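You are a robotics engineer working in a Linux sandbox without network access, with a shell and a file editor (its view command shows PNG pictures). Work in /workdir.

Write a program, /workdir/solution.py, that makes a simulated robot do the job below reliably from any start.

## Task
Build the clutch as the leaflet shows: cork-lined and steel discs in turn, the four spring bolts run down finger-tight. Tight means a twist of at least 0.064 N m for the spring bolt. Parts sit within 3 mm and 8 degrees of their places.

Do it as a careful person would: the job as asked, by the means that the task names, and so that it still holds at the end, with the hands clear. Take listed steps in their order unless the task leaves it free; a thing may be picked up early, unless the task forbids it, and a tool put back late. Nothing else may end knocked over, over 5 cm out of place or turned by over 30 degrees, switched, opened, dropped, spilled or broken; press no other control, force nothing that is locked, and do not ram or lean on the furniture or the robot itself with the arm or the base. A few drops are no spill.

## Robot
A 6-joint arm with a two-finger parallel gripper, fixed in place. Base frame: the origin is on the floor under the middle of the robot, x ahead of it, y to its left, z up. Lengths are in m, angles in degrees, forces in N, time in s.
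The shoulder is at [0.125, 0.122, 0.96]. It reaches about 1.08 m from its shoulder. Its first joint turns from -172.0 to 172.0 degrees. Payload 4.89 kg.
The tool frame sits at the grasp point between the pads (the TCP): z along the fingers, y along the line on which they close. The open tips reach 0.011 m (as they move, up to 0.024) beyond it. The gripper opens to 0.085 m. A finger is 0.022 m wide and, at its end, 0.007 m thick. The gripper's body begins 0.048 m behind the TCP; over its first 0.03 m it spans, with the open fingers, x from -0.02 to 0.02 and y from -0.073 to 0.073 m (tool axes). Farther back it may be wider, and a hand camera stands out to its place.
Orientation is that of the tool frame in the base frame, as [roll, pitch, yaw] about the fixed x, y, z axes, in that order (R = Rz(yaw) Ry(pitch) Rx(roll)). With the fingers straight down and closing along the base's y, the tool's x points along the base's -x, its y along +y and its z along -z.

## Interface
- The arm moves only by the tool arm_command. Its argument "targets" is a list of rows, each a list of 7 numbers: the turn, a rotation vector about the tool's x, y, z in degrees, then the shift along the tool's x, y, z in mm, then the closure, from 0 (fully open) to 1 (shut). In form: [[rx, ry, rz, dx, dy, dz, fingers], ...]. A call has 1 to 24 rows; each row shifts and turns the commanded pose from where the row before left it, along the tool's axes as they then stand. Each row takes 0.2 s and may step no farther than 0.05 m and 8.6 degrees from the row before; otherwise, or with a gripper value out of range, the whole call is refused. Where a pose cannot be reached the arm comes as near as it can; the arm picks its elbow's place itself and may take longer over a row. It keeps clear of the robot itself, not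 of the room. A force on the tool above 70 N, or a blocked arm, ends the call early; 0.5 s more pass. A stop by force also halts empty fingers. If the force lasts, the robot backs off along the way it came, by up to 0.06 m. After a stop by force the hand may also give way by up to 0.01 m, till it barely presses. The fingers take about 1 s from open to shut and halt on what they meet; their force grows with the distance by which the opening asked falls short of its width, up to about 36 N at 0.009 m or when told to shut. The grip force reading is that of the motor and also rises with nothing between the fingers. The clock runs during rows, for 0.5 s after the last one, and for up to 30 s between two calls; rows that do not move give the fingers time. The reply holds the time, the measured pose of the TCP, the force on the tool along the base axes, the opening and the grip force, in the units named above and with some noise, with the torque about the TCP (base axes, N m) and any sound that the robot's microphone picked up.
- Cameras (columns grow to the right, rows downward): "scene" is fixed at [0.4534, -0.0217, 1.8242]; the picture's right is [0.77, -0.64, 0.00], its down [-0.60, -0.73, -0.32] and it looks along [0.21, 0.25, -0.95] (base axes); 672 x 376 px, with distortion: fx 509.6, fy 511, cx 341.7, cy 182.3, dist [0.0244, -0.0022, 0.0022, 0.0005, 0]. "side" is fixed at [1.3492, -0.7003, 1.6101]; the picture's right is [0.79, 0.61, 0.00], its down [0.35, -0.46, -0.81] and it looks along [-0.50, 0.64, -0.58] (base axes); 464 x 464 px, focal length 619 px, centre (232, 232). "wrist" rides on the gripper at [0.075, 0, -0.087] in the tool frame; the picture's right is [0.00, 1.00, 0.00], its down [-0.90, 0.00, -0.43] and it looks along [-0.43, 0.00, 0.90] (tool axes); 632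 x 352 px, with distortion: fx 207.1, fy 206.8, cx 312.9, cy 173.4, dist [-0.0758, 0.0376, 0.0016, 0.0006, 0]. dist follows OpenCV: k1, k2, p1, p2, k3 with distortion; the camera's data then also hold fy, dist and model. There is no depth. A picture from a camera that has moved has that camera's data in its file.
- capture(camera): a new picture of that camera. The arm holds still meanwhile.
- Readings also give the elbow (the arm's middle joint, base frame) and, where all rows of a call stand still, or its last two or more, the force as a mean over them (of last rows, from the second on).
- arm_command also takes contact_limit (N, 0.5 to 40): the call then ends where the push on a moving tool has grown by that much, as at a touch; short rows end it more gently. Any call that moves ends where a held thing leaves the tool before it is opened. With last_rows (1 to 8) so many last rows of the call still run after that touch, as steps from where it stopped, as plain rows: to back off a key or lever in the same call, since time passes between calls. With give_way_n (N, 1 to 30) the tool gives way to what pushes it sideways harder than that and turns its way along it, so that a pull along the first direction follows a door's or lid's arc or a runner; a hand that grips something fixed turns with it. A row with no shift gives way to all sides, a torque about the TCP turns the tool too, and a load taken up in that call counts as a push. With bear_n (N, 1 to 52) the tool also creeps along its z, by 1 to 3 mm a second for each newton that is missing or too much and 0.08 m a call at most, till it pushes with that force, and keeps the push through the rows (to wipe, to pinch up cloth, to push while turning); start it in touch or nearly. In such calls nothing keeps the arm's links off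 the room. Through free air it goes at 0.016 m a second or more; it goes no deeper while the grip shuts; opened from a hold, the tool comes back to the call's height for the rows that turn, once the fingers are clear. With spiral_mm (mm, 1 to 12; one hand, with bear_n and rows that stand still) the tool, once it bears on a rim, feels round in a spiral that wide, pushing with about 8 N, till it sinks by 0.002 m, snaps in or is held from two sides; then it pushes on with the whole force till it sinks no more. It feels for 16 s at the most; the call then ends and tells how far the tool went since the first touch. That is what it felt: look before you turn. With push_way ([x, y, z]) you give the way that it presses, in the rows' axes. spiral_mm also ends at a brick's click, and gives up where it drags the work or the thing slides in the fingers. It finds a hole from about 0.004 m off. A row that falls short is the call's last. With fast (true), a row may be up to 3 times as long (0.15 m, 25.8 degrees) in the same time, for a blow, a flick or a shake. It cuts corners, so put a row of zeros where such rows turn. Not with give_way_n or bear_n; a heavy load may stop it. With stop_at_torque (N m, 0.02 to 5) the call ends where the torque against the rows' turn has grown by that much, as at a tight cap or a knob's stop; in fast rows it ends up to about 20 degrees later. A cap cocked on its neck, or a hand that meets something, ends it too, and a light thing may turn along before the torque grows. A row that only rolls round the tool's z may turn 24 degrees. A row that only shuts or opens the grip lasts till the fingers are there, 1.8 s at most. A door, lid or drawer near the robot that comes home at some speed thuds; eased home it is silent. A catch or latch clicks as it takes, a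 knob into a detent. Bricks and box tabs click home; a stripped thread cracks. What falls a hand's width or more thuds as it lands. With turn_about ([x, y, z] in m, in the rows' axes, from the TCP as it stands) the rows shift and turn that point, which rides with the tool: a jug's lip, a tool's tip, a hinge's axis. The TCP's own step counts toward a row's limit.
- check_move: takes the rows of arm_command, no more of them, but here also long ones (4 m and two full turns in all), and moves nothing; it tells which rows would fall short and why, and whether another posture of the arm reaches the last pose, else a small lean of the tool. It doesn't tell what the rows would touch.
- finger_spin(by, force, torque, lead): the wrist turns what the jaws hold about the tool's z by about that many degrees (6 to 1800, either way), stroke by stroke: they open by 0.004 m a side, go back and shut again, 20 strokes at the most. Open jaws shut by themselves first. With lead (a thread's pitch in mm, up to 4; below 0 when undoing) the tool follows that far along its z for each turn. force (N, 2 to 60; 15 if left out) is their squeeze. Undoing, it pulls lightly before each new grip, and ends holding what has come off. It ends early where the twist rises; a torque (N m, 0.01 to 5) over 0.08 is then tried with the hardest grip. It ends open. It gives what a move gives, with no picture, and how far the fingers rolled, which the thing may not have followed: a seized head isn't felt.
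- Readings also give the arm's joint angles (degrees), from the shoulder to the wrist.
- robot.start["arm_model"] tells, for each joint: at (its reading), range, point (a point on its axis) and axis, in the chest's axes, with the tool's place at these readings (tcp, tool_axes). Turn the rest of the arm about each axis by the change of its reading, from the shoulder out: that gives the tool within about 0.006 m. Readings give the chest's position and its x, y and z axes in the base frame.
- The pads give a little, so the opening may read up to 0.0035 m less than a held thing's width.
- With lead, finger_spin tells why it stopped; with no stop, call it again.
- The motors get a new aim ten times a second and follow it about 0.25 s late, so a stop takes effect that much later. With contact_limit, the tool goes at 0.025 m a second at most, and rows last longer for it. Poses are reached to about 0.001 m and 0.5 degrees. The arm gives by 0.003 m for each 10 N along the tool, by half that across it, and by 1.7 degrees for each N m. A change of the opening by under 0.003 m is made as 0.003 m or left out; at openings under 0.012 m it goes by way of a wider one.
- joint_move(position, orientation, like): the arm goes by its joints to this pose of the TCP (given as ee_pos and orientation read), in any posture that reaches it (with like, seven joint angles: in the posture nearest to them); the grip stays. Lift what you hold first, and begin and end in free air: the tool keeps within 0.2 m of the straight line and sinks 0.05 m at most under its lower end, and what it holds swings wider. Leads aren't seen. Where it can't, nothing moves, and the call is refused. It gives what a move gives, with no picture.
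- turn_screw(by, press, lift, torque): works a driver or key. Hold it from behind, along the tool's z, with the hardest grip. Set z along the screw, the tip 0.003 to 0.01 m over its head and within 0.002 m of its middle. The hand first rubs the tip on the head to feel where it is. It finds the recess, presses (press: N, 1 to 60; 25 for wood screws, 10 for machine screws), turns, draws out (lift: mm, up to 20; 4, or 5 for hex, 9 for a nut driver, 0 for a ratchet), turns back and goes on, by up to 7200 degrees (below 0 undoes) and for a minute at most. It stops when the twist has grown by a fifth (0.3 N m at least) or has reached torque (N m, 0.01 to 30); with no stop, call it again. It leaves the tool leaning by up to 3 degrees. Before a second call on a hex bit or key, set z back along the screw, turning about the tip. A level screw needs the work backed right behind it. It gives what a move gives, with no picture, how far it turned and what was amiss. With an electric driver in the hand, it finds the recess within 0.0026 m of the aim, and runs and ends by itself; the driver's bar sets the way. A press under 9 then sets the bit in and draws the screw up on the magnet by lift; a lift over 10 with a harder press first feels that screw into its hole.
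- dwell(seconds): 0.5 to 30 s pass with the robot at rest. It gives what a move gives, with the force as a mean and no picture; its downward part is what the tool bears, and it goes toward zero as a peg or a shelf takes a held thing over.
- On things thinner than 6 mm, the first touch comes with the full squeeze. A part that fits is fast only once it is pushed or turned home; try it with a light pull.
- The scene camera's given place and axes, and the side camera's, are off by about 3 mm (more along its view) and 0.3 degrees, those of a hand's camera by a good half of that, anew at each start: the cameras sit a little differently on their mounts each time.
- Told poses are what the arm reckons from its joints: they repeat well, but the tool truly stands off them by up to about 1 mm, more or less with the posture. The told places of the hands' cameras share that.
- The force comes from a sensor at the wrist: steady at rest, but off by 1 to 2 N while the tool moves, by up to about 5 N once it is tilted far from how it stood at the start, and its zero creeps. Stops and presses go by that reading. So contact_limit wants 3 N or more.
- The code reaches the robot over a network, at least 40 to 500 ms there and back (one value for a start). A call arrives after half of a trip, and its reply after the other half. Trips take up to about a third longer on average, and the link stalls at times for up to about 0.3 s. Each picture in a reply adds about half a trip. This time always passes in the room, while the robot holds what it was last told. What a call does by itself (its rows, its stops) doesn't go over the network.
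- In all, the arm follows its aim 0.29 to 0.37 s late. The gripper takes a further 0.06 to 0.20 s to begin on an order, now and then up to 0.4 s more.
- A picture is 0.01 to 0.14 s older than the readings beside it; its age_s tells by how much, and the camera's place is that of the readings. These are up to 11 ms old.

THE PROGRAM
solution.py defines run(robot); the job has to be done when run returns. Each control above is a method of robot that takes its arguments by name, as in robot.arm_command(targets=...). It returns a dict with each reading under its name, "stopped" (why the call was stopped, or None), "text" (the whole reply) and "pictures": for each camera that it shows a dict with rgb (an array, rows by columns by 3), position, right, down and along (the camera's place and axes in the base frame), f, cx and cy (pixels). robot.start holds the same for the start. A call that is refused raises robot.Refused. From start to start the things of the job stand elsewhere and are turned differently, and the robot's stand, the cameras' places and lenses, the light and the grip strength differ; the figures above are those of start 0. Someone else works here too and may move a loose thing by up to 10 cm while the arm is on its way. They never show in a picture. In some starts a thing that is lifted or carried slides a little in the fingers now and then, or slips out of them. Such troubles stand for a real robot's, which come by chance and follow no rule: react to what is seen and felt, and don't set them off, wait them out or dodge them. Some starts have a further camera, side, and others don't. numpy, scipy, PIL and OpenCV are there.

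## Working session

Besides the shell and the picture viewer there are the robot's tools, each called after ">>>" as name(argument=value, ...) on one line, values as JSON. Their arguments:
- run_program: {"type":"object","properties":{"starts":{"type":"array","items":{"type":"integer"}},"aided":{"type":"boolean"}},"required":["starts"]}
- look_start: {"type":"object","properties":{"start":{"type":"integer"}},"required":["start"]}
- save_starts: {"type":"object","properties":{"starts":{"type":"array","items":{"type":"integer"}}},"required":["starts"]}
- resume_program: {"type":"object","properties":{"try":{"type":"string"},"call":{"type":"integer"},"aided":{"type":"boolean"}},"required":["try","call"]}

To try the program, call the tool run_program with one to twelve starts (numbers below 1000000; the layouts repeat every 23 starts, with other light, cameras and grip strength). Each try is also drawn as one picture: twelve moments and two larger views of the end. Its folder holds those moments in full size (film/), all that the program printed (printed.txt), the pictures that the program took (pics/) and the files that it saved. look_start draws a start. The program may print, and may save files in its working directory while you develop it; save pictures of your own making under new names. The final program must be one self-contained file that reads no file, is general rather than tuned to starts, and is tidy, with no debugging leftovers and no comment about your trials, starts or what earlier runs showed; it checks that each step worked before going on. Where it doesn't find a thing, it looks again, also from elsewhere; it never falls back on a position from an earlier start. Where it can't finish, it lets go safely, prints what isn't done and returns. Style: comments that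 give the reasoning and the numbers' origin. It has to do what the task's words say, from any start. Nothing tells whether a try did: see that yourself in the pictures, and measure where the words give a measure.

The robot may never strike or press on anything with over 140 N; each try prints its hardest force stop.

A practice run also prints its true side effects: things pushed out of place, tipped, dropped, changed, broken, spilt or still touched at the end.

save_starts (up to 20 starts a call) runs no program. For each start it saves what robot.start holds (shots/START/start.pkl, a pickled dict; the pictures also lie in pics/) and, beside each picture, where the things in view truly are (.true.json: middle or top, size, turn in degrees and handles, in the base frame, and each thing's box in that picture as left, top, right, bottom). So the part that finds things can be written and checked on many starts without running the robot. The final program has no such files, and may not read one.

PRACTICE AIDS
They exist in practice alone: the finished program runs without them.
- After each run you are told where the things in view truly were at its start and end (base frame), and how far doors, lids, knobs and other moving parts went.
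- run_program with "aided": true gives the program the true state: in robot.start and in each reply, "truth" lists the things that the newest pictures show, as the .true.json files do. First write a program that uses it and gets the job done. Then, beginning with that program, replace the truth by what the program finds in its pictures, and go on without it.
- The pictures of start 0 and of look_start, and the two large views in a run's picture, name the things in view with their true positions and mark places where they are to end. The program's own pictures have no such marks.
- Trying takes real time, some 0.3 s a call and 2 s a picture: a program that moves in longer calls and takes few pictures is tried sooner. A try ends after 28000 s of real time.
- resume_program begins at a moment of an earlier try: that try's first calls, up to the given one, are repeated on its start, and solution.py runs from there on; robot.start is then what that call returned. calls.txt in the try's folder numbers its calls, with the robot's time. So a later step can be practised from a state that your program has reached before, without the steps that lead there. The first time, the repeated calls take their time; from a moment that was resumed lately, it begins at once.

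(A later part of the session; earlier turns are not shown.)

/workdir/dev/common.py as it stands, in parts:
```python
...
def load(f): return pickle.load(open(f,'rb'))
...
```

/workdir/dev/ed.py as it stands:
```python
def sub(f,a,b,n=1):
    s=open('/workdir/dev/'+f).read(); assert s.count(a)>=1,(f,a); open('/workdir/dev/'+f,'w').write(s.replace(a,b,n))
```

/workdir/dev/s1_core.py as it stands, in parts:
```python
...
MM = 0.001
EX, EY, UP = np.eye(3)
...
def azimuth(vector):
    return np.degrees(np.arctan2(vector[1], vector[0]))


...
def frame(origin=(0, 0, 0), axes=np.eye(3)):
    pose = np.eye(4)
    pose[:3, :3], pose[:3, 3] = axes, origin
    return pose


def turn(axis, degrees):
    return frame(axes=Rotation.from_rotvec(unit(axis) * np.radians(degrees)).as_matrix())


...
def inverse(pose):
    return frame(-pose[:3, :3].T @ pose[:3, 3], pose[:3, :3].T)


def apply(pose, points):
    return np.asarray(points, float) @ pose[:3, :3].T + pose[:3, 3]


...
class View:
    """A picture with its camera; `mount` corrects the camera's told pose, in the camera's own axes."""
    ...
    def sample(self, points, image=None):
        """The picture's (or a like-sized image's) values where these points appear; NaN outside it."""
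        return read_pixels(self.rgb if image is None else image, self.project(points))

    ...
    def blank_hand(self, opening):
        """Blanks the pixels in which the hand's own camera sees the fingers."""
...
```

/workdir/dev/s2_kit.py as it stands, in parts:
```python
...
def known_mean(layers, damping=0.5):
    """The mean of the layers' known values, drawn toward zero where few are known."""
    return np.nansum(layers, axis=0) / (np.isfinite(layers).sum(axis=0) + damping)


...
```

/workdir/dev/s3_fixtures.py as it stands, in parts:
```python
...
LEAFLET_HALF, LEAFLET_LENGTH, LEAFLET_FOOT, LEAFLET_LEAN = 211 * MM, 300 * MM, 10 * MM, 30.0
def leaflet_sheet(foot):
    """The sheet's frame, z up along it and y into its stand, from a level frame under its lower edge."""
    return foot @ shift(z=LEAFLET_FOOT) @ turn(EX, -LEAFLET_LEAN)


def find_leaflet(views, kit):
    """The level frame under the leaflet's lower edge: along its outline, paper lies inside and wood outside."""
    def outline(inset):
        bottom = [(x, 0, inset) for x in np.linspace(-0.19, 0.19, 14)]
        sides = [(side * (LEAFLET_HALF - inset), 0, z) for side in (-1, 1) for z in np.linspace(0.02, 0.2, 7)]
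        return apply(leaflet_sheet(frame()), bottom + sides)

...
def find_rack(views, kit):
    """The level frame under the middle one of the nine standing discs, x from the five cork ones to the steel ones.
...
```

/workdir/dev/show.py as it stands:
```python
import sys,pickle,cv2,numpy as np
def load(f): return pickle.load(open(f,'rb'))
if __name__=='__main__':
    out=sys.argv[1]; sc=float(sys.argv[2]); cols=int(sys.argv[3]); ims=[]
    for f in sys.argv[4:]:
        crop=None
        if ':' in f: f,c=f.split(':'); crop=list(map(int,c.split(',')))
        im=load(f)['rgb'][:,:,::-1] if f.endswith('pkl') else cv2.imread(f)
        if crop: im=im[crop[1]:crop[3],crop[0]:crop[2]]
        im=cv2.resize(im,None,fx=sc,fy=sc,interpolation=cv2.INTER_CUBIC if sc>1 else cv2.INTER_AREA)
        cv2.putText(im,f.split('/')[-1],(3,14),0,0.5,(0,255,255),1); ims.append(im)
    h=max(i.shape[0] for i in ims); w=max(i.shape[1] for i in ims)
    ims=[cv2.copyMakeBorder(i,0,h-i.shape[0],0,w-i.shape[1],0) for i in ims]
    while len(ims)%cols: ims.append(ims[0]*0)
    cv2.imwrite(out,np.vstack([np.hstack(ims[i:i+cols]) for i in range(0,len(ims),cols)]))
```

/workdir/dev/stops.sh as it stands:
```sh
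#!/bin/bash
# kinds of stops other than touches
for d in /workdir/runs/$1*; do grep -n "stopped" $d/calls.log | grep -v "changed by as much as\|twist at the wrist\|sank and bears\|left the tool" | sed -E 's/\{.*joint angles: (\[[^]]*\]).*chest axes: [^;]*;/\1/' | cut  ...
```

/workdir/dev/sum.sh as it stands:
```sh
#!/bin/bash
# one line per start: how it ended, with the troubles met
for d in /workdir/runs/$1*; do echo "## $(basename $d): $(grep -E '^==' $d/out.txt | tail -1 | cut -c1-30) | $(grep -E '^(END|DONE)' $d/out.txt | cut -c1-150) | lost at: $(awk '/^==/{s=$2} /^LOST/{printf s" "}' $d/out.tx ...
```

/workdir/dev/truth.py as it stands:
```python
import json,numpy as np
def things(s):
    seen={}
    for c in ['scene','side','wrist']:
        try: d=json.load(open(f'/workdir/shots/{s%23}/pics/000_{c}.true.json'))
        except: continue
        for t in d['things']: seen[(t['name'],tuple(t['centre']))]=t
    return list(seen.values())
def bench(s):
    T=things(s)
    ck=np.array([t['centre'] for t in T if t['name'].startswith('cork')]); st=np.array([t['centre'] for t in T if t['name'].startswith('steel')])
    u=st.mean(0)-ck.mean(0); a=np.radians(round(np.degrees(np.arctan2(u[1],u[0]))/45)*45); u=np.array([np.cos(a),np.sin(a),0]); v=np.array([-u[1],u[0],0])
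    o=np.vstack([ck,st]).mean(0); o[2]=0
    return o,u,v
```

>>> run_program(starts=[90,91,92,93,94,95,96,97,98,99,100,101], aided=true)

```text
start 90: the program ran to its end; ended at 1235 s after 541 calls; force stops 0; side effects: none; picture: runs/058_start90/film.png
truly, at the start (base frame, m): cork-lined disc middle [0.392, 0.605, 0.819], turned 45.0 degrees; steel disc middle [0.499, 0.498, 0.818], turned 135.0 degrees; cork-lined disc middle [0.414, 0.583, 0.819], turned 45.0 degrees; steel disc middle [0.52, 0.477, 0.818], turned 135.0 degrees; cork-lined disc middle [0.435, 0.562, 0.819], turned 45.0 degrees; steel disc middle [0.541, 0.456, 0.818], turned 135.0 degrees; cork-lined disc middle [0.456, 0.541, 0.819], turned 45.0 degrees; steel disc middle [0.562, 0.435, 0.818], turned -45.0 degrees; cork-lined disc middle [0.477, 0.52, 0.819], turned 45.0 degrees; push piece middle [0.92, 0.146, 0.765], turned 82.0 degrees; release bearing middle [0.872, 0.23, 0.754], turned 15.0 degrees; pressure plate middle [1.041, 0.305, 0.76], turned 164.0 degrees; clutch spring middle [1.066, 0.123, 0.763], turned 16.0 degrees; clutch spring middle [0.546, 0.289, 0.763], turned -23.0 degrees; clutch spring middle [0.96, 0.037, 0.763], turned 18.0 degrees; clutch spring middle [0.719, 0.184, 0.763], turned -8.0 degrees
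truly, at the end (base frame, m): 
solution.py:127: RuntimeWarning: invalid value encountered in sqrt
  sag = 57.15 - np.sqrt(57.15 ** 2 - (opening / MM / 2 - 4.9) ** 2)

start 91: the program ran to its end; ended at 522 s after 241 calls; force stops 0; side effects: none; picture: runs/058_start91/film.png
truly, at the start (base frame, m): cork-lined disc middle [0.392, 0.534, 0.819], turned 45.0 degrees; steel disc middle [0.499, 0.428, 0.818], turned 135.0 degrees; cork-lined disc middle [0.414, 0.513, 0.819], turned 45.0 degrees; steel disc middle [0.52, 0.406, 0.818], turned 135.0 degrees; cork-lined disc middle [0.435, 0.491, 0.819], turned 45.0 degrees; steel disc middle [0.541, 0.385, 0.818], turned 135.0 degrees; cork-lined disc middle [0.456, 0.47, 0.819], turned 45.0 degrees; steel disc middle [0.562, 0.364, 0.818], turned -45.0 degrees; cork-lined disc middle [0.477, 0.449, 0.819], turned 45.0 degrees; push piece middle [1.015, 0.126, 0.765], turned -40.0 degrees; release bearing middle [0.963, 0.008, 0.754], turned -126.0 degrees; pressure plate middle [0.813, 0.083, 0.76], turned -87.0 degrees; clutch spring middle [0.586, 0.155, 0.763], turned 151.0 degrees; clutch spring middle [0.546, 0.216, 0.763], turned 118.0 degrees; clutch spring middle [1.045, 0.038, 0.763], turned 62.0 degrees; clutch spring middle [0.66, 0.139, 0.763], turned 111.0 degrees
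truly, at the end (base frame, m):

start 92: the program ran to its end; ended at 1107 s after 575 calls; force stops 0; side effects: none; picture: runs/058_start92/film.png
truly, at the start (base frame, m): cork-lined disc middle [0.392, 0.463, 0.819], turned 45.0 degrees; steel disc middle [0.499, 0.357, 0.818], turned 135.0 degrees; cork-lined disc middle [0.414, 0.442, 0.819], turned 45.0 degrees; steel disc middle [0.52, 0.336, 0.818], turned 135.0 degrees; cork-lined disc middle [0.435, 0.421, 0.819], turned 45.0 degrees; steel disc middle [0.541, 0.315, 0.818], turned 135.0 degrees; cork-lined disc middle [0.456, 0.4, 0.819], turned 45.0 degrees; steel disc middle [0.562, 0.294, 0.818], turned -45.0 degrees; cork-lined disc middle [0.477, 0.378, 0.819], turned 45.0 degrees; push piece middle [0.927, -0.165, 0.765], turned 24.0 degrees; release bearing middle [0.869, -0.216, 0.754], turned 91.0 degrees; pressure plate middle [0.851, 0.079, 0.76], turned -44.0 degrees; clutch spring middle [0.921, 0.137, 0.763], turned 102.0 degrees; clutch spring middle [0.887, -0.118, 0.763], turned -145.0 degrees; clutch spring middle [0.518, 0.161, 0.763], turned 2.0 degrees; clutch spring middle [0.983, -0.128, 0.763], turned -7.0 degrees
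truly, at the end (base frame, m): 
solution.py:127: RuntimeWarning: invalid value encountered in sqrt
  sag = 57.15 - np.sqrt(57.15 ** 2 - (opening / MM / 2 - 4.9) ** 2)

start 93: the program ran to its end; ended at 911 s after 471 calls; force stops 0; side effects: none; picture: runs/058_start93/film.png
truly, at the start (base frame, m): cork-lined disc middle [0.428, 0.499, 0.819], turned 45.0 degrees; steel disc middle [0.534, 0.392, 0.818], turned 135.0 degrees; cork-lined disc middle [0.449, 0.477, 0.819], turned 45.0 degrees; steel disc middle [0.555, 0.371, 0.818], turned 135.0 degrees; cork-lined disc middle [0.47, 0.456, 0.819], turned 45.0 degrees; steel disc middle [0.576, 0.35, 0.818], turned 135.0 degrees; cork-lined disc middle [0.491, 0.435, 0.819], turned 45.0 degrees; steel disc middle [0.597, 0.329, 0.818], turned -45.0 degrees; cork-lined disc middle [0.513, 0.414, 0.819], turned 45.0 degrees; push piece middle [0.928, -0.133, 0.765], turned -14.0 degrees; release bearing middle [0.878, 0.191, 0.754], turned 70.0 degrees; pressure plate middle [0.928, 0.101, 0.76], turned -37.0 degrees; clutch spring middle [0.629, 0.11, 0.763], turned 142.0 degrees; clutch spring middle [1.067, 0.113, 0.763], turned -43.0 degrees; clutch spring middle [0.701, 0.1, 0.763], turned -44.0 degrees; clutch spring middle [0.748, -0.019, 0.763], turned 109.0 degrees
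truly, at the end (base frame, m):

start 94: the program ran to its end; ended at 911 s after 459 calls; force stops 0; side effects: none; picture: runs/058_start94/film.png
truly, at the start (base frame, m): cork-lined disc middle [0.817, -0.11, 0.819], turned -45.0 degrees; steel disc middle [0.71, -0.216, 0.818], turned 45.0 degrees; cork-lined disc middle [0.795, -0.131, 0.819], turned -45.0 degrees; steel disc middle [0.689, -0.237, 0.818], turned 45.0 degrees; cork-lined disc middle [0.774, -0.152, 0.819], turned -45.0 degrees; steel disc middle [0.668, -0.258, 0.818], turned 45.0 degrees; cork-lined disc middle [0.753, -0.173, 0.819], turned -45.0 degrees; steel disc middle [0.647, -0.279, 0.818], turned -135.0 degrees; cork-lined disc middle [0.732, -0.195, 0.819], turned -45.0 degrees; push piece middle [0.48, -0.745, 0.765], turned -115.0 degrees; release bearing middle [0.449, -0.311, 0.754], turned -101.0 degrees; pressure plate middle [0.393, -0.549, 0.76], turned 23.0 degrees; clutch spring middle [0.277, -0.459, 0.763], turned -169.0 degrees; clutch spring middle [0.381, -0.751, 0.763], turned -118.0 degrees; clutch spring middle [0.386, -0.347, 0.763], turned 95.0 degrees; clutch spring middle [0.142, -0.563, 0.763], turned -161.0 degrees
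truly, at the end (base frame, m): cork-lined disc middle [0.555, -0.4, 0.786], turned 90.0 degrees; steel disc middle [0.555, -0.399, 0.804], turned 45.0 degrees; cork-lined disc middle [0.555, -0.4, 0.791], turned 90.0 degrees; steel disc middle [0.555, -0.4, 0.799], turned 45.0 degrees; cork-lined disc middle [0.555, -0.4, 0.796], turned 90.0 degrees; steel disc middle [0.555, -0.399, 0.793], turned 43.0 degrees; cork-lined disc middle [0.555, -0.4, 0.801], turned 90.0 degrees; steel disc middle [0.555, -0.4, 0.788], turned 14.0 degrees; cork-lined disc middle [0.555, -0.4, 0.806], turned 90.0 degrees; push piece middle [0.555, -0.399, 0.805], turned -68.0 degrees; release bearing middle [0.555, -0.4, 0.813], turned 166.0 degrees; pressure plate middle [0.543, -0.415, 0.843], turned 43.0 degrees; clutch spring middle [0.277, -0.459, 0.763], turned -169.0 degrees; clutch spring middle [0.381, -0.751, 0.763], turned -118.0 degrees; clutch spring middle [0.386, -0.347, 0.763], turned 95.0 degrees; clutch spring middle [0.142, -0.563, 0.763], turned -161.0 degrees

start 95: the program ran to its end; ended at 507 s after 252 calls; force stops 0; side effects: none; picture: runs/058_start95/film.png
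truly, at the start (base frame, m): cork-lined disc middle [0.392, 0.534, 0.819], turned 45.0 degrees; steel disc middle [0.499, 0.428, 0.818], turned 135.0 degrees; cork-lined disc middle [0.414, 0.513, 0.819], turned 45.0 degrees; steel disc middle [0.52, 0.406, 0.818], turned 135.0 degrees; cork-lined disc middle [0.435, 0.491, 0.819], turned 45.0 degrees; steel disc middle [0.541, 0.385, 0.818], turned 135.0 degrees; cork-lined disc middle [0.456, 0.47, 0.819], turned 45.0 degrees; steel disc middle [0.562, 0.364, 0.818], turned -45.0 degrees; cork-lined disc middle [0.477, 0.449, 0.819], turned 45.0 degrees; push piece middle [0.951, 0.131, 0.765], turned 33.0 degrees; release bearing middle [0.54, 0.227, 0.754], turned -77.0 degrees; pressure plate middle [0.824, 0.201, 0.76], turned 82.0 degrees; clutch spring middle [0.564, 0.153, 0.763], turned 49.0 degrees; clutch spring middle [1.041, 0.109, 0.763], turned 46.0 degrees; clutch spring middle [0.771, 0.1, 0.763], turned 70.0 degrees; clutch spring middle [0.669, 0.108, 0.763], turned -133.0 degrees
truly, at the end (base frame, m): cork-lined disc middle [0.682, 0.273, 0.786], turned 90.0 degrees; steel disc middle [0.499, 0.428, 0.818], turned 135.0 degrees; cork-lined disc middle [0.682, 0.272, 0.791], turned 90.0 degrees; steel disc middle [0.52, 0.406, 0.818], turned 135.0 degrees; cork-lined disc middle [0.718, 0.874, 0.752], turned -110.0 degrees; steel disc middle [0.682, 0.272, 0.793], turned 106.0 degrees; cork-lined disc middle [0.456, 0.47, 0.819], turned 45.0 degrees; steel disc middle [0.682, 0.272, 0.788], turned 105.0 degrees; cork-lined disc middle [0.477, 0.449, 0.819], turned 45.0 degrees; push piece middle [0.951, 0.131, 0.765], turned 33.0 degrees; release bearing middle [0.54, 0.227, 0.754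], turned -77.0 degrees; pressure plate middle [0.824, 0.201, 0.76], turned 82.0 degrees; clutch spring middle [0.564, 0.153, 0.763], turned 49.0 degrees; clutch spring middle [1.041, 0.109, 0.763], turned 46.0 degrees; clutch spring middle [0.771, 0.1, 0.763], turned 70.0 degrees; clutch spring middle [0.669, 0.108, 0.763], turned -133.0 degrees

start 96: the program ran to its end; ended at 1141 s after 541 calls; force stops 0; side effects: none; picture: runs/058_start96/film.png
truly, at the start (base frame, m): cork-lined disc middle [0.392, 0.463, 0.819], turned 45.0 degrees; steel disc middle [0.499, 0.357, 0.818], turned 135.0 degrees; cork-lined disc middle [0.414, 0.442, 0.819], turned 45.0 degrees; steel disc middle [0.52, 0.336, 0.818], turned 135.0 degrees; cork-lined disc middle [0.435, 0.421, 0.819], turned 45.0 degrees; steel disc middle [0.541, 0.315, 0.818], turned 135.0 degrees; cork-lined disc middle [0.456, 0.4, 0.819], turned 45.0 degrees; steel disc middle [0.562, 0.294, 0.818], turned -45.0 degrees; cork-lined disc middle [0.477, 0.378, 0.819], turned 45.0 degrees; push piece middle [0.913, -0.134, 0.765], turned -91.0 degrees; release bearing middle [0.887, -0.172, 0.754], turned -30.0 degrees; pressure plate middle [0.875, 0.097, 0.76], turned -3.0 degrees; clutch spring middle [0.776, -0.041, 0.763], turned -149.0 degrees; clutch spring middle [0.495, 0.222, 0.763], turned -160.0 degrees; clutch spring middle [0.831, -0.033, 0.763], turned -75.0 degrees; clutch spring middle [1.067, 0.113, 0.763], turned -101.0 degrees
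truly, at the end (base frame, m):

start 97: the program ran to its end; ended at 877 s after 438 calls; force stops 0; side effects: none; picture: runs/058_start97/film.png
truly, at the start (base frame, m): cork-lined disc middle [0.392, 0.605, 0.819], turned 45.0 degrees; steel disc middle [0.499, 0.498, 0.818], turned 135.0 degrees; cork-lined disc middle [0.414, 0.583, 0.819], turned 45.0 degrees; steel disc middle [0.52, 0.477, 0.818], turned 135.0 degrees; cork-lined disc middle [0.435, 0.562, 0.819], turned 45.0 degrees; steel disc middle [0.541, 0.456, 0.818], turned 135.0 degrees; cork-lined disc middle [0.456, 0.541, 0.819], turned 45.0 degrees; steel disc middle [0.562, 0.435, 0.818], turned -45.0 degrees; cork-lined disc middle [0.477, 0.52, 0.819], turned 45.0 degrees; push piece middle [0.865, 0.275, 0.765], turned -136.0 degrees; release bearing middle [0.73, 0.451, 0.754], turned -164.0 degrees; pressure plate middle [0.824, 0.174, 0.76], turned 135.0 degrees; clutch spring middle [0.864, -0.062, 0.763], turned -16.0 degrees; clutch spring middle [0.581, 0.237, 0.763], turned 117.0 degrees; clutch spring middle [1.048, 0.172, 0.763], turned 56.0 degrees; clutch spring middle [0.664, 0.16, 0.763], turned 75.0 degrees
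truly, at the end (base frame, m): cork-lined disc middle [0.683, 0.343, 0.786], turned 90.0 degrees; steel disc middle [0.682, 0.343, 0.804], turned 105.0 degrees; cork-lined disc middle [0.683, 0.343, 0.791], turned 90.0 degrees; steel disc middle [0.682, 0.344, 0.799], turned 105.0 degrees; cork-lined disc middle [0.683, 0.342, 0.796], turned 90.0 degrees; steel disc middle [0.682, 0.343, 0.793], turned 105.0 degrees; cork-lined disc middle [0.682, 0.343, 0.801], turned 90.0 degrees; steel disc middle [0.682, 0.343, 0.788], turned 104.0 degrees; cork-lined disc middle [0.682, 0.343, 0.806], turned 91.0 degrees; push piece middle [0.682, 0.343, 0.805], turned -131.0 degrees; release bearing middle [0.682, 0.343, 0.813], turned 170.0 degrees; pressure plate middle [0.696, 0.331, 0.843], turned 135.0 degrees; clutch spring middle [0.864, -0.062, 0.763], turned -16.0 degrees; clutch spring middle [0.581, 0.237, 0.763], turned 117.0 degrees; clutch spring middle [1.048, 0.172, 0.763], turned 56.0 degrees; clutch spring middle [0.664, 0.16, 0.763], turned 75.0 degrees

start 98: the program ran to its end; ended at 933 s after 482 calls; force stops 0; side effects: none; picture: runs/058_start98/film.png
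truly, at the start (base frame, m): cork-lined disc middle [0.817, 0.032, 0.819], turned -45.0 degrees; steel disc middle [0.711, -0.075, 0.818], turned 45.0 degrees; cork-lined disc middle [0.795, 0.01, 0.819], turned -45.0 degrees; steel disc middle [0.689, -0.096, 0.818], turned 45.0 degrees; cork-lined disc middle [0.774, -0.011, 0.819], turned -45.0 degrees; steel disc middle [0.668, -0.117, 0.818], turned 45.0 degrees; cork-lined disc middle [0.753, -0.032, 0.819], turned -45.0 degrees; steel disc middle [0.647, -0.138, 0.818], turned -135.0 degrees; cork-lined disc middle [0.732, -0.053, 0.819], turned -45.0 degrees; push piece middle [0.358, -0.328, 0.765], turned -141.0 degrees; release bearing middle [0.381, -0.402, 0.754], turned 104.0 degrees; pressure plate middle [0.476, -0.453, 0.76], turned 49.0 degrees; clutch spring middle [0.619, -0.016, 0.763], turned 50.0 degrees; clutch spring middle [0.527, -0.124, 0.763], turned -159.0 degrees; clutch spring middle [0.282, -0.289, 0.763], turned 85.0 degrees; clutch spring middle [0.24, -0.345, 0.763], turned 84.0 degrees
truly, at the end (base frame, m): cork-lined disc middle [0.555, -0.258, 0.786], turned 90.0 degrees; steel disc middle [0.555, -0.259, 0.804], turned 75.0 degrees; cork-lined disc middle [0.555, -0.258, 0.791], turned 90.0 degrees; steel disc middle [0.555, -0.258, 0.799], turned 75.0 degrees; cork-lined disc middle [0.555, -0.259, 0.796], turned 90.0 degrees; steel disc middle [0.555, -0.259, 0.793], turned 46.0 degrees; cork-lined disc middle [0.555, -0.258, 0.801], turned 90.0 degrees; steel disc middle [0.555, -0.259, 0.788], turned 45.0 degrees; cork-lined disc middle [0.555, -0.258, 0.806], turned -135.0 degrees; push piece middle [0.555, -0.258, 0.805], turned -110.0 degrees; release bearing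 middle [0.555, -0.258, 0.814], turned 156.0 degrees; pressure plate middle [0.578, -0.249, 0.843], turned 57.0 degrees; clutch spring middle [0.619, -0.016, 0.763], turned 50.0 degrees; clutch spring middle [0.527, -0.124, 0.763], turned -159.0 degrees; clutch spring middle [0.282, -0.289, 0.763], turned 85.0 degrees; clutch spring middle [0.24, -0.345, 0.763], turned 84.0 degrees

start 99: the program ran to its end; ended at 2416 s after 920 calls; force stops 0; side effects: none; picture: runs/058_start99/film.png
truly, at the start (base frame, m): cork-lined disc middle [0.463, 0.463, 0.819], turned 45.0 degrees; steel disc middle [0.569, 0.357, 0.818], turned 135.0 degrees; cork-lined disc middle [0.484, 0.442, 0.819], turned 45.0 degrees; steel disc middle [0.591, 0.336, 0.818], turned 135.0 degrees; cork-lined disc middle [0.506, 0.421, 0.819], turned 45.0 degrees; steel disc middle [0.612, 0.315, 0.818], turned 135.0 degrees; cork-lined disc middle [0.527, 0.4, 0.819], turned 45.0 degrees; steel disc middle [0.633, 0.294, 0.818], turned -45.0 degrees; cork-lined disc middle [0.548, 0.378, 0.819], turned 45.0 degrees; push piece middle [0.849, -0.031, 0.765], turned 53.0 degrees; release bearing middle [0.841, -0.104, 0.754], turned 158.0 degrees; pressure plate middle [0.902, 0.102, 0.76], turned -144.0 degrees; clutch spring middle [1.081, 0.053, 0.763], turned -100.0 degrees; clutch spring middle [0.696, 0.038, 0.763], turned -147.0 degrees; clutch spring middle [0.893, -0.046, 0.763], turned 39.0 degrees; clutch spring middle [1.011, -0.102, 0.763], turned 75.0 degrees
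truly, at the end (base frame, m):

start 100: the program ran to its end; ended at 21 s after 13 calls; force stops 0; side effects: none; picture: runs/058_start100/film.png
truly, at the start (base frame, m): cork-lined disc middle [0.286, 0.569, 0.819], turned 45.0 degrees; steel disc middle [0.393, 0.463, 0.818], turned 135.0 degrees; cork-lined disc middle [0.308, 0.548, 0.819], turned 45.0 degrees; steel disc middle [0.414, 0.442, 0.818], turned 135.0 degrees; cork-lined disc middle [0.329, 0.527, 0.819], turned 45.0 degrees; steel disc middle [0.435, 0.421, 0.818], turned 135.0 degrees; cork-lined disc middle [0.35, 0.506, 0.819], turned 45.0 degrees; steel disc middle [0.456, 0.4, 0.818], turned -45.0 degrees; cork-lined disc middle [0.371, 0.484, 0.819], turned 45.0 degrees; push piece middle [0.665, 0.012, 0.765], turned 100.0 degrees; release bearing middle [0.813, -0.022, 0.754], turned -38.0 degrees; pressure plate middle [0.764, 0.151, 0.76], turned 37.0 degrees; clutch spring middle [0.719, 0.054, 0.763], turned 174.0 degrees; clutch spring middle [0.822, 0.285, 0.763], turned -43.0 degrees; clutch spring middle [0.737, 0.366, 0.763], turned 152.0 degrees; clutch spring middle [0.907, 0.033, 0.763], turned 94.0 degrees
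truly, at the end (base frame, m): cork-lined disc middle [0.286, 0.569, 0.819], turned 45.0 degrees; steel disc middle [0.393, 0.463, 0.818], turned 135.0 degrees; cork-lined disc middle [0.308, 0.548, 0.819], turned 45.0 degrees; steel disc middle [0.414, 0.442, 0.818], turned 135.0 degrees; cork-lined disc middle [0.329, 0.527, 0.819], turned 45.0 degrees; steel disc middle [0.435, 0.421, 0.818], turned 135.0 degrees; cork-lined disc middle [0.35, 0.506, 0.819], turned 45.0 degrees; steel disc middle [0.456, 0.4, 0.818], turned -45.0 degrees; cork-lined disc middle [0.371, 0.484, 0.819], turned 45.0 degrees; push piece middle [0.665, 0.012, 0.765], turned 100.0 degrees; release bearing middle [0.813, -0.022, 0.754], turned -38.0 degrees; pressure plate middle [0.764, 0.151, 0.76], turned 37.0 degrees; clutch spring middle [0.719, 0.054, 0.763], turned 174.0 degrees; clutch spring middle [0.822, 0.285, 0.763], turned -43.0 degrees; clutch spring middle [0.737, 0.366, 0.763], turned 152.0 degrees; clutch spring middle [0.907, 0.033, 0.763], turned 94.0 degrees

start 101: the program ran to its end; ended at 984 s after 468 calls; force stops 0; side effects: none; picture: runs/058_start101/film.png
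truly, at the start (base frame, m): cork-lined disc middle [0.357, 0.569, 0.819], turned 45.0 degrees; steel disc middle [0.463, 0.463, 0.818], turned 135.0 degrees; cork-lined disc middle [0.378, 0.548, 0.819], turned 45.0 degrees; steel disc middle [0.484, 0.442, 0.818], turned 135.0 degrees; cork-lined disc middle [0.4, 0.527, 0.819], turned 45.0 degrees; steel disc middle [0.506, 0.421, 0.818], turned 135.0 degrees; cork-lined disc middle [0.421, 0.506, 0.819], turned 45.0 degrees; steel disc middle [0.527, 0.4, 0.818], turned -45.0 degrees; cork-lined disc middle [0.442, 0.484, 0.819], turned 45.0 degrees; push piece middle [0.661, 0.101, 0.765], turned -119.0 degrees; release bearing middle [0.739, 0.123, 0.754], turned 23.0 degrees; pressure plate middle [0.827, 0.184, 0.76], turned -45.0 degrees; clutch spring middle [0.74, 0.393, 0.763], turned 157.0 degrees; clutch spring middle [0.691, 0.148, 0.763], turned -175.0 degrees; clutch spring middle [0.791, 0.377, 0.763], turned 167.0 degrees; clutch spring middle [1.042, 0.133, 0.763], turned 99.0 degrees
truly, at the end (base frame, m):
```

```bash
cd /workdir/dev; ./sum.sh 058 | cut -c1-170; ./stops.sh 058 2
```

```text
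## 058_start100:  | END GiveUp('the leaflet, which the arm has to keep clear of, is not to be made out')  | lost at:  press 0 shuffle 0 spiral 0
## 058_start101: == 11 the pressure plate 92 80 | END GiveUp('no pressure plate is to be found')  | lost at: 10 11  press 3 shuffle 0 spiral 1
## 058_start90: == 11 the pressure plate 90 84 | END GiveUp('the pressure plate will not go into its place')  | lost at: 10 11  press 3 shuffle 0 spiral 2
## 058_start91: == 5 disc 6 of the pack (steel | END GiveUp('a steel disc has gone astray and is not to be found')  | lost at: 2 5  press 2 shuffle 0 spiral 0
## 058_start92: == 11 the pressure plate 96 79 | END GiveUp('the pressure plate will not go into its place')  | lost at: 0 10 11  press 4 shuffle 0 spiral 1
## 058_start93: == 11 the pressure plate 75 68 | END GiveUp('no pressure plate is to be found')  | lost at: 10 11  press 3 shuffle 0 spiral 1
## 058_start94: == 11 the pressure plate 76 73 | END GiveUp('no pressure plate is to be found')  | lost at: 10 11  press 3 shuffle 0 spiral 1
## 058_start95: == 4 disc 5 of the pack (cork- | END GiveUp('the fingers have no room at a cork-lined disc')  | lost at: 4  press 2 shuffle 1 spiral 0
## 058_start96: == 11 the pressure plate 115 9 | END GiveUp('no pressure plate is to be found')  | lost at: 10 11  press 3 shuffle 0 spiral 1
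## 058_start97: == 11 the pressure plate 75 71 | END GiveUp('no pressure plate is to be found')  | lost at: 10 11  press 3 shuffle 0 spiral 1
## 058_start98: == 11 the pressure plate 90 75 | END GiveUp('no pressure plate is to be found')  | lost at: 10 11  press 1 shuffle 1 spiral 1
## 058_start99: == 19 spring bolt 4 181 2006 9 | DONE 2416 111 | lost at: 10 11 17 18 19  press 3 shuffle 0 spiral 2
```

```bash
cd /workdir/dev
for s in 90 92 93 94 96 97 98 99 101; do echo "$s: $(grep -A1 '^DROP' ../runs/058_start$s/out.txt | grep -v '^--' | tr -s ' ' | tr '\n' ' ' | cut -c1-260)"; done; grep -n "def find_leaflet" -B14 -A30 s3_fixtures.py; python3 show.py /tmp/a.png 0.66 3 ../runs/058_start100/c*.pkl
```

```text
90: DROP release bearing [139. 47. 54.]  now [] DROP pressure plate [-12. 10. 131.]  now [] 
92: DROP release bearing [315. -79. 53.]  now [] DROP pressure plate [ -0. -0. 122.]  now [] 
93: DROP release bearing [104. 64. 67.]  now [] DROP pressure plate [ 17. 4. 123.]  now [] 
94: DROP release bearing [ 11. -108. 84.]  now [] DROP pressure plate [ 18. 2. 131.]  now [([19.0, 2.0, 93.0], 0)] 
96: DROP release bearing [295. -48. 54.]  now [] DROP pressure plate [ 16. 8. 131.]  now [] 
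97: DROP release bearing [-32. 91. 89.]  now [([-31.0, 129.0, 4.0], 0)] DROP pressure plate [ 18. 1. 130.]  now [([19.0, 2.0, 93.0], 0)] 
98: DROP release bearing [162. -7. 54.]  now [([163.0, -4.0, 4.0], 0)] DROP pressure plate [ 0. -0. 131.]  now [([-23.0, 10.0, 93.0], 0)] 
99: DROP release bearing [192. -88. 54.]  now [([242.0, -42.0, 4.0], 0)] DROP pressure plate [ -0. 0. 130.]  now [] DROP spring bolt [-19. 20. 135.]  now [] DROP spring bolt [ 67. -4. 106.]  now [] 
101: DROP release bearing [132. -36. 53.]  now [] DROP pressure plate [ 16. 6. 130.]  now [] 
1-
2-
3-# ---------------------------------------------------------------- the leaflet, the rack and the block
4-
5-LEAFLET_HALF, LEAFLET_LENGTH, LEAFLET_FOOT, LEAFLET_LEAN = 211 * MM, 300 * MM, 10 * MM, 30.0
6-
7-
8-def leaflet_sheet(foot):
9-    """The sheet's frame, z up along it and y into its stand, from a level frame under its lower edge."""
10-    return foot @ shift(z=LEAFLET_FOOT) @ turn(EX, -LEAFLET_LEAN)
11-
12-
13:def find_leaflet(views, kit):
14-    """The level frame under the leaflet's lower edge: along its outline, paper lies inside and wood outside."""
15-    def outline(inset):
16-        bottom = [(x, 0, inset) for x in np.linspace(-0.19, 0.19, 14)]
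17-        sides = [(side * (LEAFLET_HALF - inset), 0, z) for side in (-1, 1) for z in np.linspace(0.02, 0.2, 7)]
18-        return apply(leaflet_sheet(frame()), bottom + sides)
19-
20-    def score(places, yaw, gap):
21-        total = 0
22-        for view, paper in zip(views, papers):
23-            inside, outside = (view.sample(apply(kit, places[:, None] + apply(turn(UP, yaw), outline(inset))), paper)
24-                               for inset in (gap, -gap))
25-            total = total + np.clip(np.nan_to_num(inside - outside), -0.6, 0.6).mean(axis=1)
26-        return total / len(views)
27-
28-    papers = [cv2.GaussianBlur(brightness(view.rgb) + blueness(view.rgb), (0, 0), 1) for view in views]
29-    places = Patch(shift(y=0.1), 0.45, 0.35, 10 * MM).points.reshape(-1, 3)
30-    yaws = np.arange(-45, 46, 3)
31-    scores = np.array([score(places, yaw, 7 * MM) for yaw in yaws])
32-    best = np.unravel_index(np.argmax(scores), scores.shape)
33-    places, yaws = Patch(frame(places[best[1]]), 0.012, 0.012, 1.5 * MM).points.reshape(-1, 3), yaws[best[0]] + np.arange(-3, 3.1, 0.5)
34-    scores = np.array([score(places, yaw, 3 * MM) for yaw in yaws])
35-    best = np.unravel_index(np.argmax(scores), scores.shape)
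36-    return kit @ level(places[best[1]], yaws[best[0]]), scores[best]
37-
38-
39-RACK_HALF, RACK_TOP, RACK_PITCH, RACK_CENTRE = (140 * MM, 50 * MM), 38 * MM, 30 * MM, 68.5 * MM
40-BLOCK_HALF, BLOCK_TOP = (113 * MM, 17 * MM), 22 * MM
41-BLOCK_HOLES = np.array([(45 * MM * k, 0, BLOCK_TOP) for k in range(-2, 3)])
42-
43-
```

View /tmp/a.png

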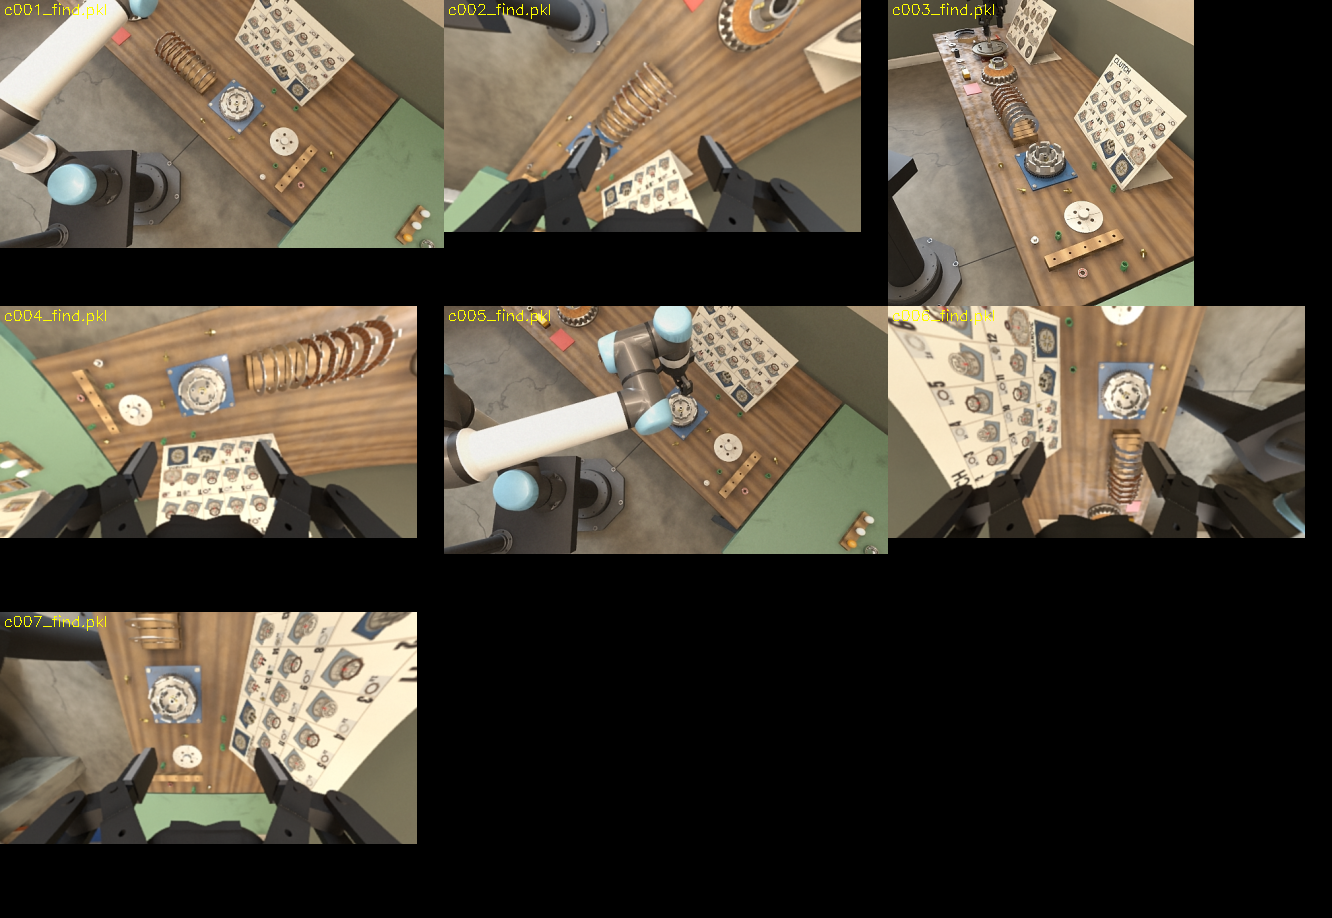

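```bash
cd /workdir/dev; cat > t_leaf2.py <<'E'
from common import *
from multiprocessing import Pool
def one(d):
    P=[load(f) for f in sorted(glob.glob(d+'/c*_find.pkl'))[:14]]
    sv=[p for p in P if p['who'][0]=='survey' or p['who'][:2]==['look','survey']]; top=[p for p in P if p['who'][:2]==['look','find_kit']][-1]
    def V(p):
        v=View(p)
        if p['camera']=='wrist': v.blank_hand(p['width'])
        return v
    kit=sv[0]['kit']; views=[V(p) for p in [top]+sv[1:]+sv[:1]]
    L,m=find_leaflet(views,kit); r,mr=find_rack(views[:-1],kit)
    return f"{d[-3:]} n{len(views)} leaf {m:.2f} {(apply(inverse(kit),L[:3,3])[:2]*1000).round()} {azimuth(kit[:3,:3].T@L[:3,0]):.0f} rack {mr:.2f} kit {kit[:2,3].round(3)} {azimuth(kit[:3,0]):.1f}",m,mr
ds=[d for r in ('044','057','058') for d in sorted(glob.glob(f'/workdir/runs/{r}*'))]
with Pool(4) as p: R=p.map(one,ds)
print(np.sort([r[1] for r in R]).round(2)); print(np.sort([r[2] for r in R]).round(2))
for r in sorted(R,key=lambda r:r[1])[:5]: print(r[0])
print([r[0] for r in R if r[0].startswith('t54')])
E
python3 t_leaf2.py; grep -n "def base_candidates" -B22 -A40 s2_kit.py
```

```text
[0.13 0.19 0.19 0.22 0.23 0.25 0.25 0.25 0.25 0.25 0.26 0.26 0.26 0.27 0.27 0.27 0.28 0.28 0.29 0.29 0.3  0.31 0.31 0.31 0.31 0.31 0.32 0.32 0.33 0.33 0.33
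 0.33 0.34 0.35 0.36 0.37]
[0.05 0.05 0.06 0.06 0.06 0.06 0.06 0.06 0.07 0.07 0.07 0.07 0.07 0.07 0.07 0.07 0.07 0.07 0.07 0.07 0.07 0.07 0.07 0.07 0.07 0.07 0.08 0.08 0.08 0.08 0.08
 0.08 0.08 0.08 0.08 0.08]
100 n4 leaf 0.13 [ 47. 197.] -6 rack 0.08 kit [0.576 0.302] -45.0
t94 n4 leaf 0.19 [-64. 154.] -6 rack 0.08 kit [ 0.554 -0.403] -135.0
t97 n4 leaf 0.19 [-20. 166.] -1 rack 0.07 kit [0.68  0.339] -45.0
t60 n4 leaf 0.22 [-90. 157.] -3 rack 0.06 kit [0.645 0.234] -45.0
t98 n4 leaf 0.23 [-59. 193.] 4 rack 0.08 kit [ 0.553 -0.259] -135.0
['t54 n4 leaf 0.25 [ -7. 201.] -6 rack 0.08 kit [0.574 0.309] -45.0']
59-
60-def grey(yellow, blue, light):
61-    return ramp(blue, 0.06, 0.25) * ramp(blue, 0.9, 0.6) * ramp(np.abs(yellow + 0.04), 0.2, 0.1)
62-
63-
64-def tan(yellow, blue, light):
65-    return ramp(blue, -0.1, -0.3) * ramp(yellow, 0.06, -0.02)
66-
67-
68-def wooden(yellow, blue, light):
69-    return ramp(np.abs(blue), 0.25, 0.1) * ramp(np.abs(yellow), 0.25, 0.1)
70-
71-
72-def known_mean(layers, damping=0.5):
73-    """The mean of the layers' known values, drawn toward zero where few are known."""
74-    return np.nansum(layers, axis=0) / (np.isfinite(layers).sum(axis=0) + damping)
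75-
76-
77-def soft_disc(x, y, radius, blur):
78-    return np.clip((radius - np.hypot(x, y)) / blur + 0.5, 0, 1)
79-
80-
81:def base_candidates(view, bench):
82-    """Likely frames of the kit in a distant picture: an oblong bluer than both its surround and its middle."""
83-    patch = Patch(frame((0, 0, bench + BASE_TOP)), 1.2, 1.2, 5 * MM)
84-    blue = view.sample(patch.points, blueness(view.rgb))
85-    blue = np.where(np.isnan(blue), np.nanmedian(blue), blue).astype(np.float32)
86-    grid = Patch(frame(), 0.15, 0.15, 5 * MM)
87-    radius, yaws, scores = np.hypot(grid.x, grid.y), np.arange(0, 180, 5), []
88-
89-    def mean_over(zone):
90-        return cv2.filter2D(blue, -1, (zone / zone.sum()).astype(np.float32))
91-
92-    middle = mean_over(radius < 50 * MM)
93-    for yaw in yaws:
94-        out = np.max(np.abs(apply(turn(UP, -yaw), grid.points)[..., :2]) - BASE_HALF, axis=-1)
95-        corners = mean_over((out < 0) & (radius > GEAR_RADIUS + 5 * MM))
96-        scores.append(np.minimum(corners - mean_over((out > 5 * MM) & (out < 30 * MM)), 4 * (corners - middle)))
97-    best, found = np.max(scores, axis=0), []
98-    while best.max() > 0.4 and len(found) < 3:
99-        row, column, score = peak(best)
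100-        yaw = yaws[np.argmax([image[round(row), round(column)] for image in scores])]
101-        found.append((score, level(patch.point(row, column) - BASE_TOP * UP, yaw)))
102-        best[np.linalg.norm(patch.points - patch.point(row, column), axis=-1) < 0.1] = 0
103-    return found
104-
105-
106-def bore_response(view, patch, radius=3 * MM, rim=5 * MM):
107-    """How much each cell of the patch looks like a dark bore in a light rim."""
108-    grid = Patch(frame(), rim, rim, patch.cell)
109-    template = -soft_disc(grid.x, grid.y, radius, 1 * MM)
110-    return correlate(view.sample(patch.points, brightness(view.rgb)), template, np.hypot(grid.x, grid.y) < rim - 0.3 * MM)
111-
112-
113-def find_bore(view, guess, reach, **sizes):
114-    """The middle of the bore near `guess`, at the height of the guess, and how well it matches."""
115-    patch = Patch(frame(guess), reach + 7 * MM, reach + 7 * MM, 0.2 * MM)
116-    row, column, score = peak(np.where(np.hypot(patch.x, patch.y) < reach, bore_response(view, patch, **sizes), -1))
117-    return patch.point(row, column), score
118-
119-
120-def match_posts(view, kit):
121-    """The kit's frame shifted and turned to where this close picture shows the four posts, and the match."""
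```

```bash
cd /workdir/dev; cat truth.py | head -14; python3 - <<'E'
from ed import sub
sub('s3_fixtures.py','''        bottom = [(x, 0, inset) for x in np.linspace(-0.19, 0.19, 14)]
        sides = [(side * (LEAFLET_HALF - inset), 0, z) for side in (-1, 1) for z in np.linspace(0.02, 0.2, 7)]
        return apply(leaflet_sheet(frame()), bottom + sides)

    def score(places, yaw, gap):
        total = 0
        for view, paper in zip(views, papers):
            inside, outside = (view.sample(apply(kit, places[:, None] + apply(turn(UP, yaw), outline(inset))), paper)
                               for inset in (gap, -gap))
            total = total + np.clip(np.nan_to_num(inside - outside), -0.6, 0.6).mean(axis=1)
        return total / len(views)
''','''        bottom = [(x, 0, inset) for x in np.linspace(-0.19, 0.19, 10)]
        sides = [(side * (LEAFLET_HALF - inset), 0, z) for side in (-1, 1) for z in np.linspace(0.02, 0.2, 10)]
        return apply(leaflet_sheet(frame()), bottom + sides)

    def score(places, yaw, gap):
        inside, outside = (apply(kit, places[:, None] + apply(turn(UP, yaw), outline(inset))) for inset in (gap, -gap))
        steps = [view.sample(inside, paper) - view.sample(outside, paper) for view, paper in zip(views, papers)]
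        return known_mean(np.clip(steps, -0.6, 0.6), 1.0).mean(axis=1)
''')
sub('s3_fixtures.py',"score(places, yaw, 3 * MM) for","score(places, yaw, 4 * MM) for")
E
cat > t_leaf2.py <<'E'
from common import *
from multiprocessing import Pool
def one(d):
    P=[load(f) for f in sorted(glob.glob(d+'/c*_find.pkl'))[:14]]
    sv=[p for p in P if p['who'][0]=='survey' or p['who'][:2]==['look','survey']]; fk=[p for p in P if 'find_kit' in p['who'][:2]]
    def V(p):
        v=View(p)
        if p['camera']=='wrist': v.blank_hand(p['width'])
        return v
    kit=sv[0]['kit']; views=[V(p) for p in fk+sv]
    L,m=find_leaflet(views,kit); s=int(d.split('start')[1])%23
    T=[t for f in glob.glob(f'/workdir/shots/{s}/pics/*.true.json') for t in things(f) if 'leaflet' in t['name']] if 0 else None
    return s,int(d.split('start')[1]),m,apply(leaflet_sheet(L),(0,0,.15)),azimuth(L[:3,0])
ds=[d for r in ('043','044','057','058') for d in sorted(glob.glob(f'/workdir/runs/{r}*'))]
with Pool(4) as p: R=p.map(one,ds)
print(np.sort([r[2] for r in R]).round(2))
for s in range(23):
    Q=[r for r in R if r[0]==s]
    if len(Q)>1: print(s,[r[1] for r in Q],(np.ptp([r[3] for r in Q],axis=0)[:2]*1000).round(),round(np.ptp([r[4] for r in Q]),1),end=' | ')
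print([r[2:] for r in R if r[0] in (8,7)])
E
python3 t_leaf2.py
```

```text
import json,numpy as np
def things(s):
    seen={}
    for c in ['scene','side','wrist']:
        try: d=json.load(open(f'/workdir/shots/{s%23}/pics/000_{c}.true.json'))
        except: continue
        for t in d['things']: seen[(t['name'],tuple(t['centre']))]=t
    return list(seen.values())
def bench(s):
    T=things(s)
    ck=np.array([t['centre'] for t in T if t['name'].startswith('cork')]); st=np.array([t['centre'] for t in T if t['name'].startswith('steel')])
    u=st.mean(0)-ck.mean(0); a=np.radians(round(np.degrees(np.arctan2(u[1],u[0]))/45)*45); u=np.array([np.cos(a),np.sin(a),0]); v=np.array([-u[1],u[0],0])
    o=np.vstack([ck,st]).mean(0); o[2]=0
    return o,u,v
[0.28 0.3  0.32 0.32 0.33 0.33 0.34 0.34 0.35 0.35 0.35 0.35 0.35 0.36 0.36 0.36 0.37 0.37 0.37 0.38 0.38 0.38 0.38 0.38 0.38 0.39 0.39 0.39 0.39 0.39 0.39
 0.39 0.4  0.4  0.4  0.4  0.4  0.41 0.41 0.41 0.41 0.41 0.41 0.42 0.42 0.42 0.43 0.44]
0 [46, 92] [3. 2.] 0.0 | 3 [49, 95] [0. 2.] 0.0 | 4 [50, 96] [2. 0.] 0.5 | 5 [51, 97] [2. 4.] 0.5 | 6 [52, 98] [7. 9.] 0.5 | 7 [53, 99] [1. 4.] 0.5 | 8 [54, 100] [3. 2.] 0.0 | 9 [55, 78, 101] [2. 0.] 0.5 | 10 [56, 79] [4. 3.] 0.0 | 11 [57, 80] [1. 1.] 1.0 | 12 [58, 81] [2. 5.] 0.5 | 13 [59, 82] [8. 5.] 0.5 | 14 [37, 60, 83] [4. 4.] 0.5 | 15 [61, 84] [1. 1.] 0.0 | 16 [39, 62, 85] [4. 2.] 0.5 | 17 [40, 63, 86] [4. 6.] 1.0 | 18 [64, 87] [1. 3.] 0.5 | 19 [42, 65, 88] [7. 7.] 0.5 | 20 [43, 89] [2. 5.] 0.0 | 21 [44, 90] [3. 0.] 0.0 | [(np.float64(0.3888171998754379), array([0.8606, 0.4228, 0.8899]), np.float64(-49.00000000000002)), (np.float64(0.393190385850649), array([0.7704, 0.5039, 0.8899]), np.float64(-50.000000000000014)), (np.float64(0.27743340205578576), array([0.7731, 0.5055, 0.8899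]), np.float64(-50.000000000000014)), (np.float64(0.38602923772637804), array([0.8591, 0.4268, 0.8899]), np.float64(-49.500000000000014))]
```

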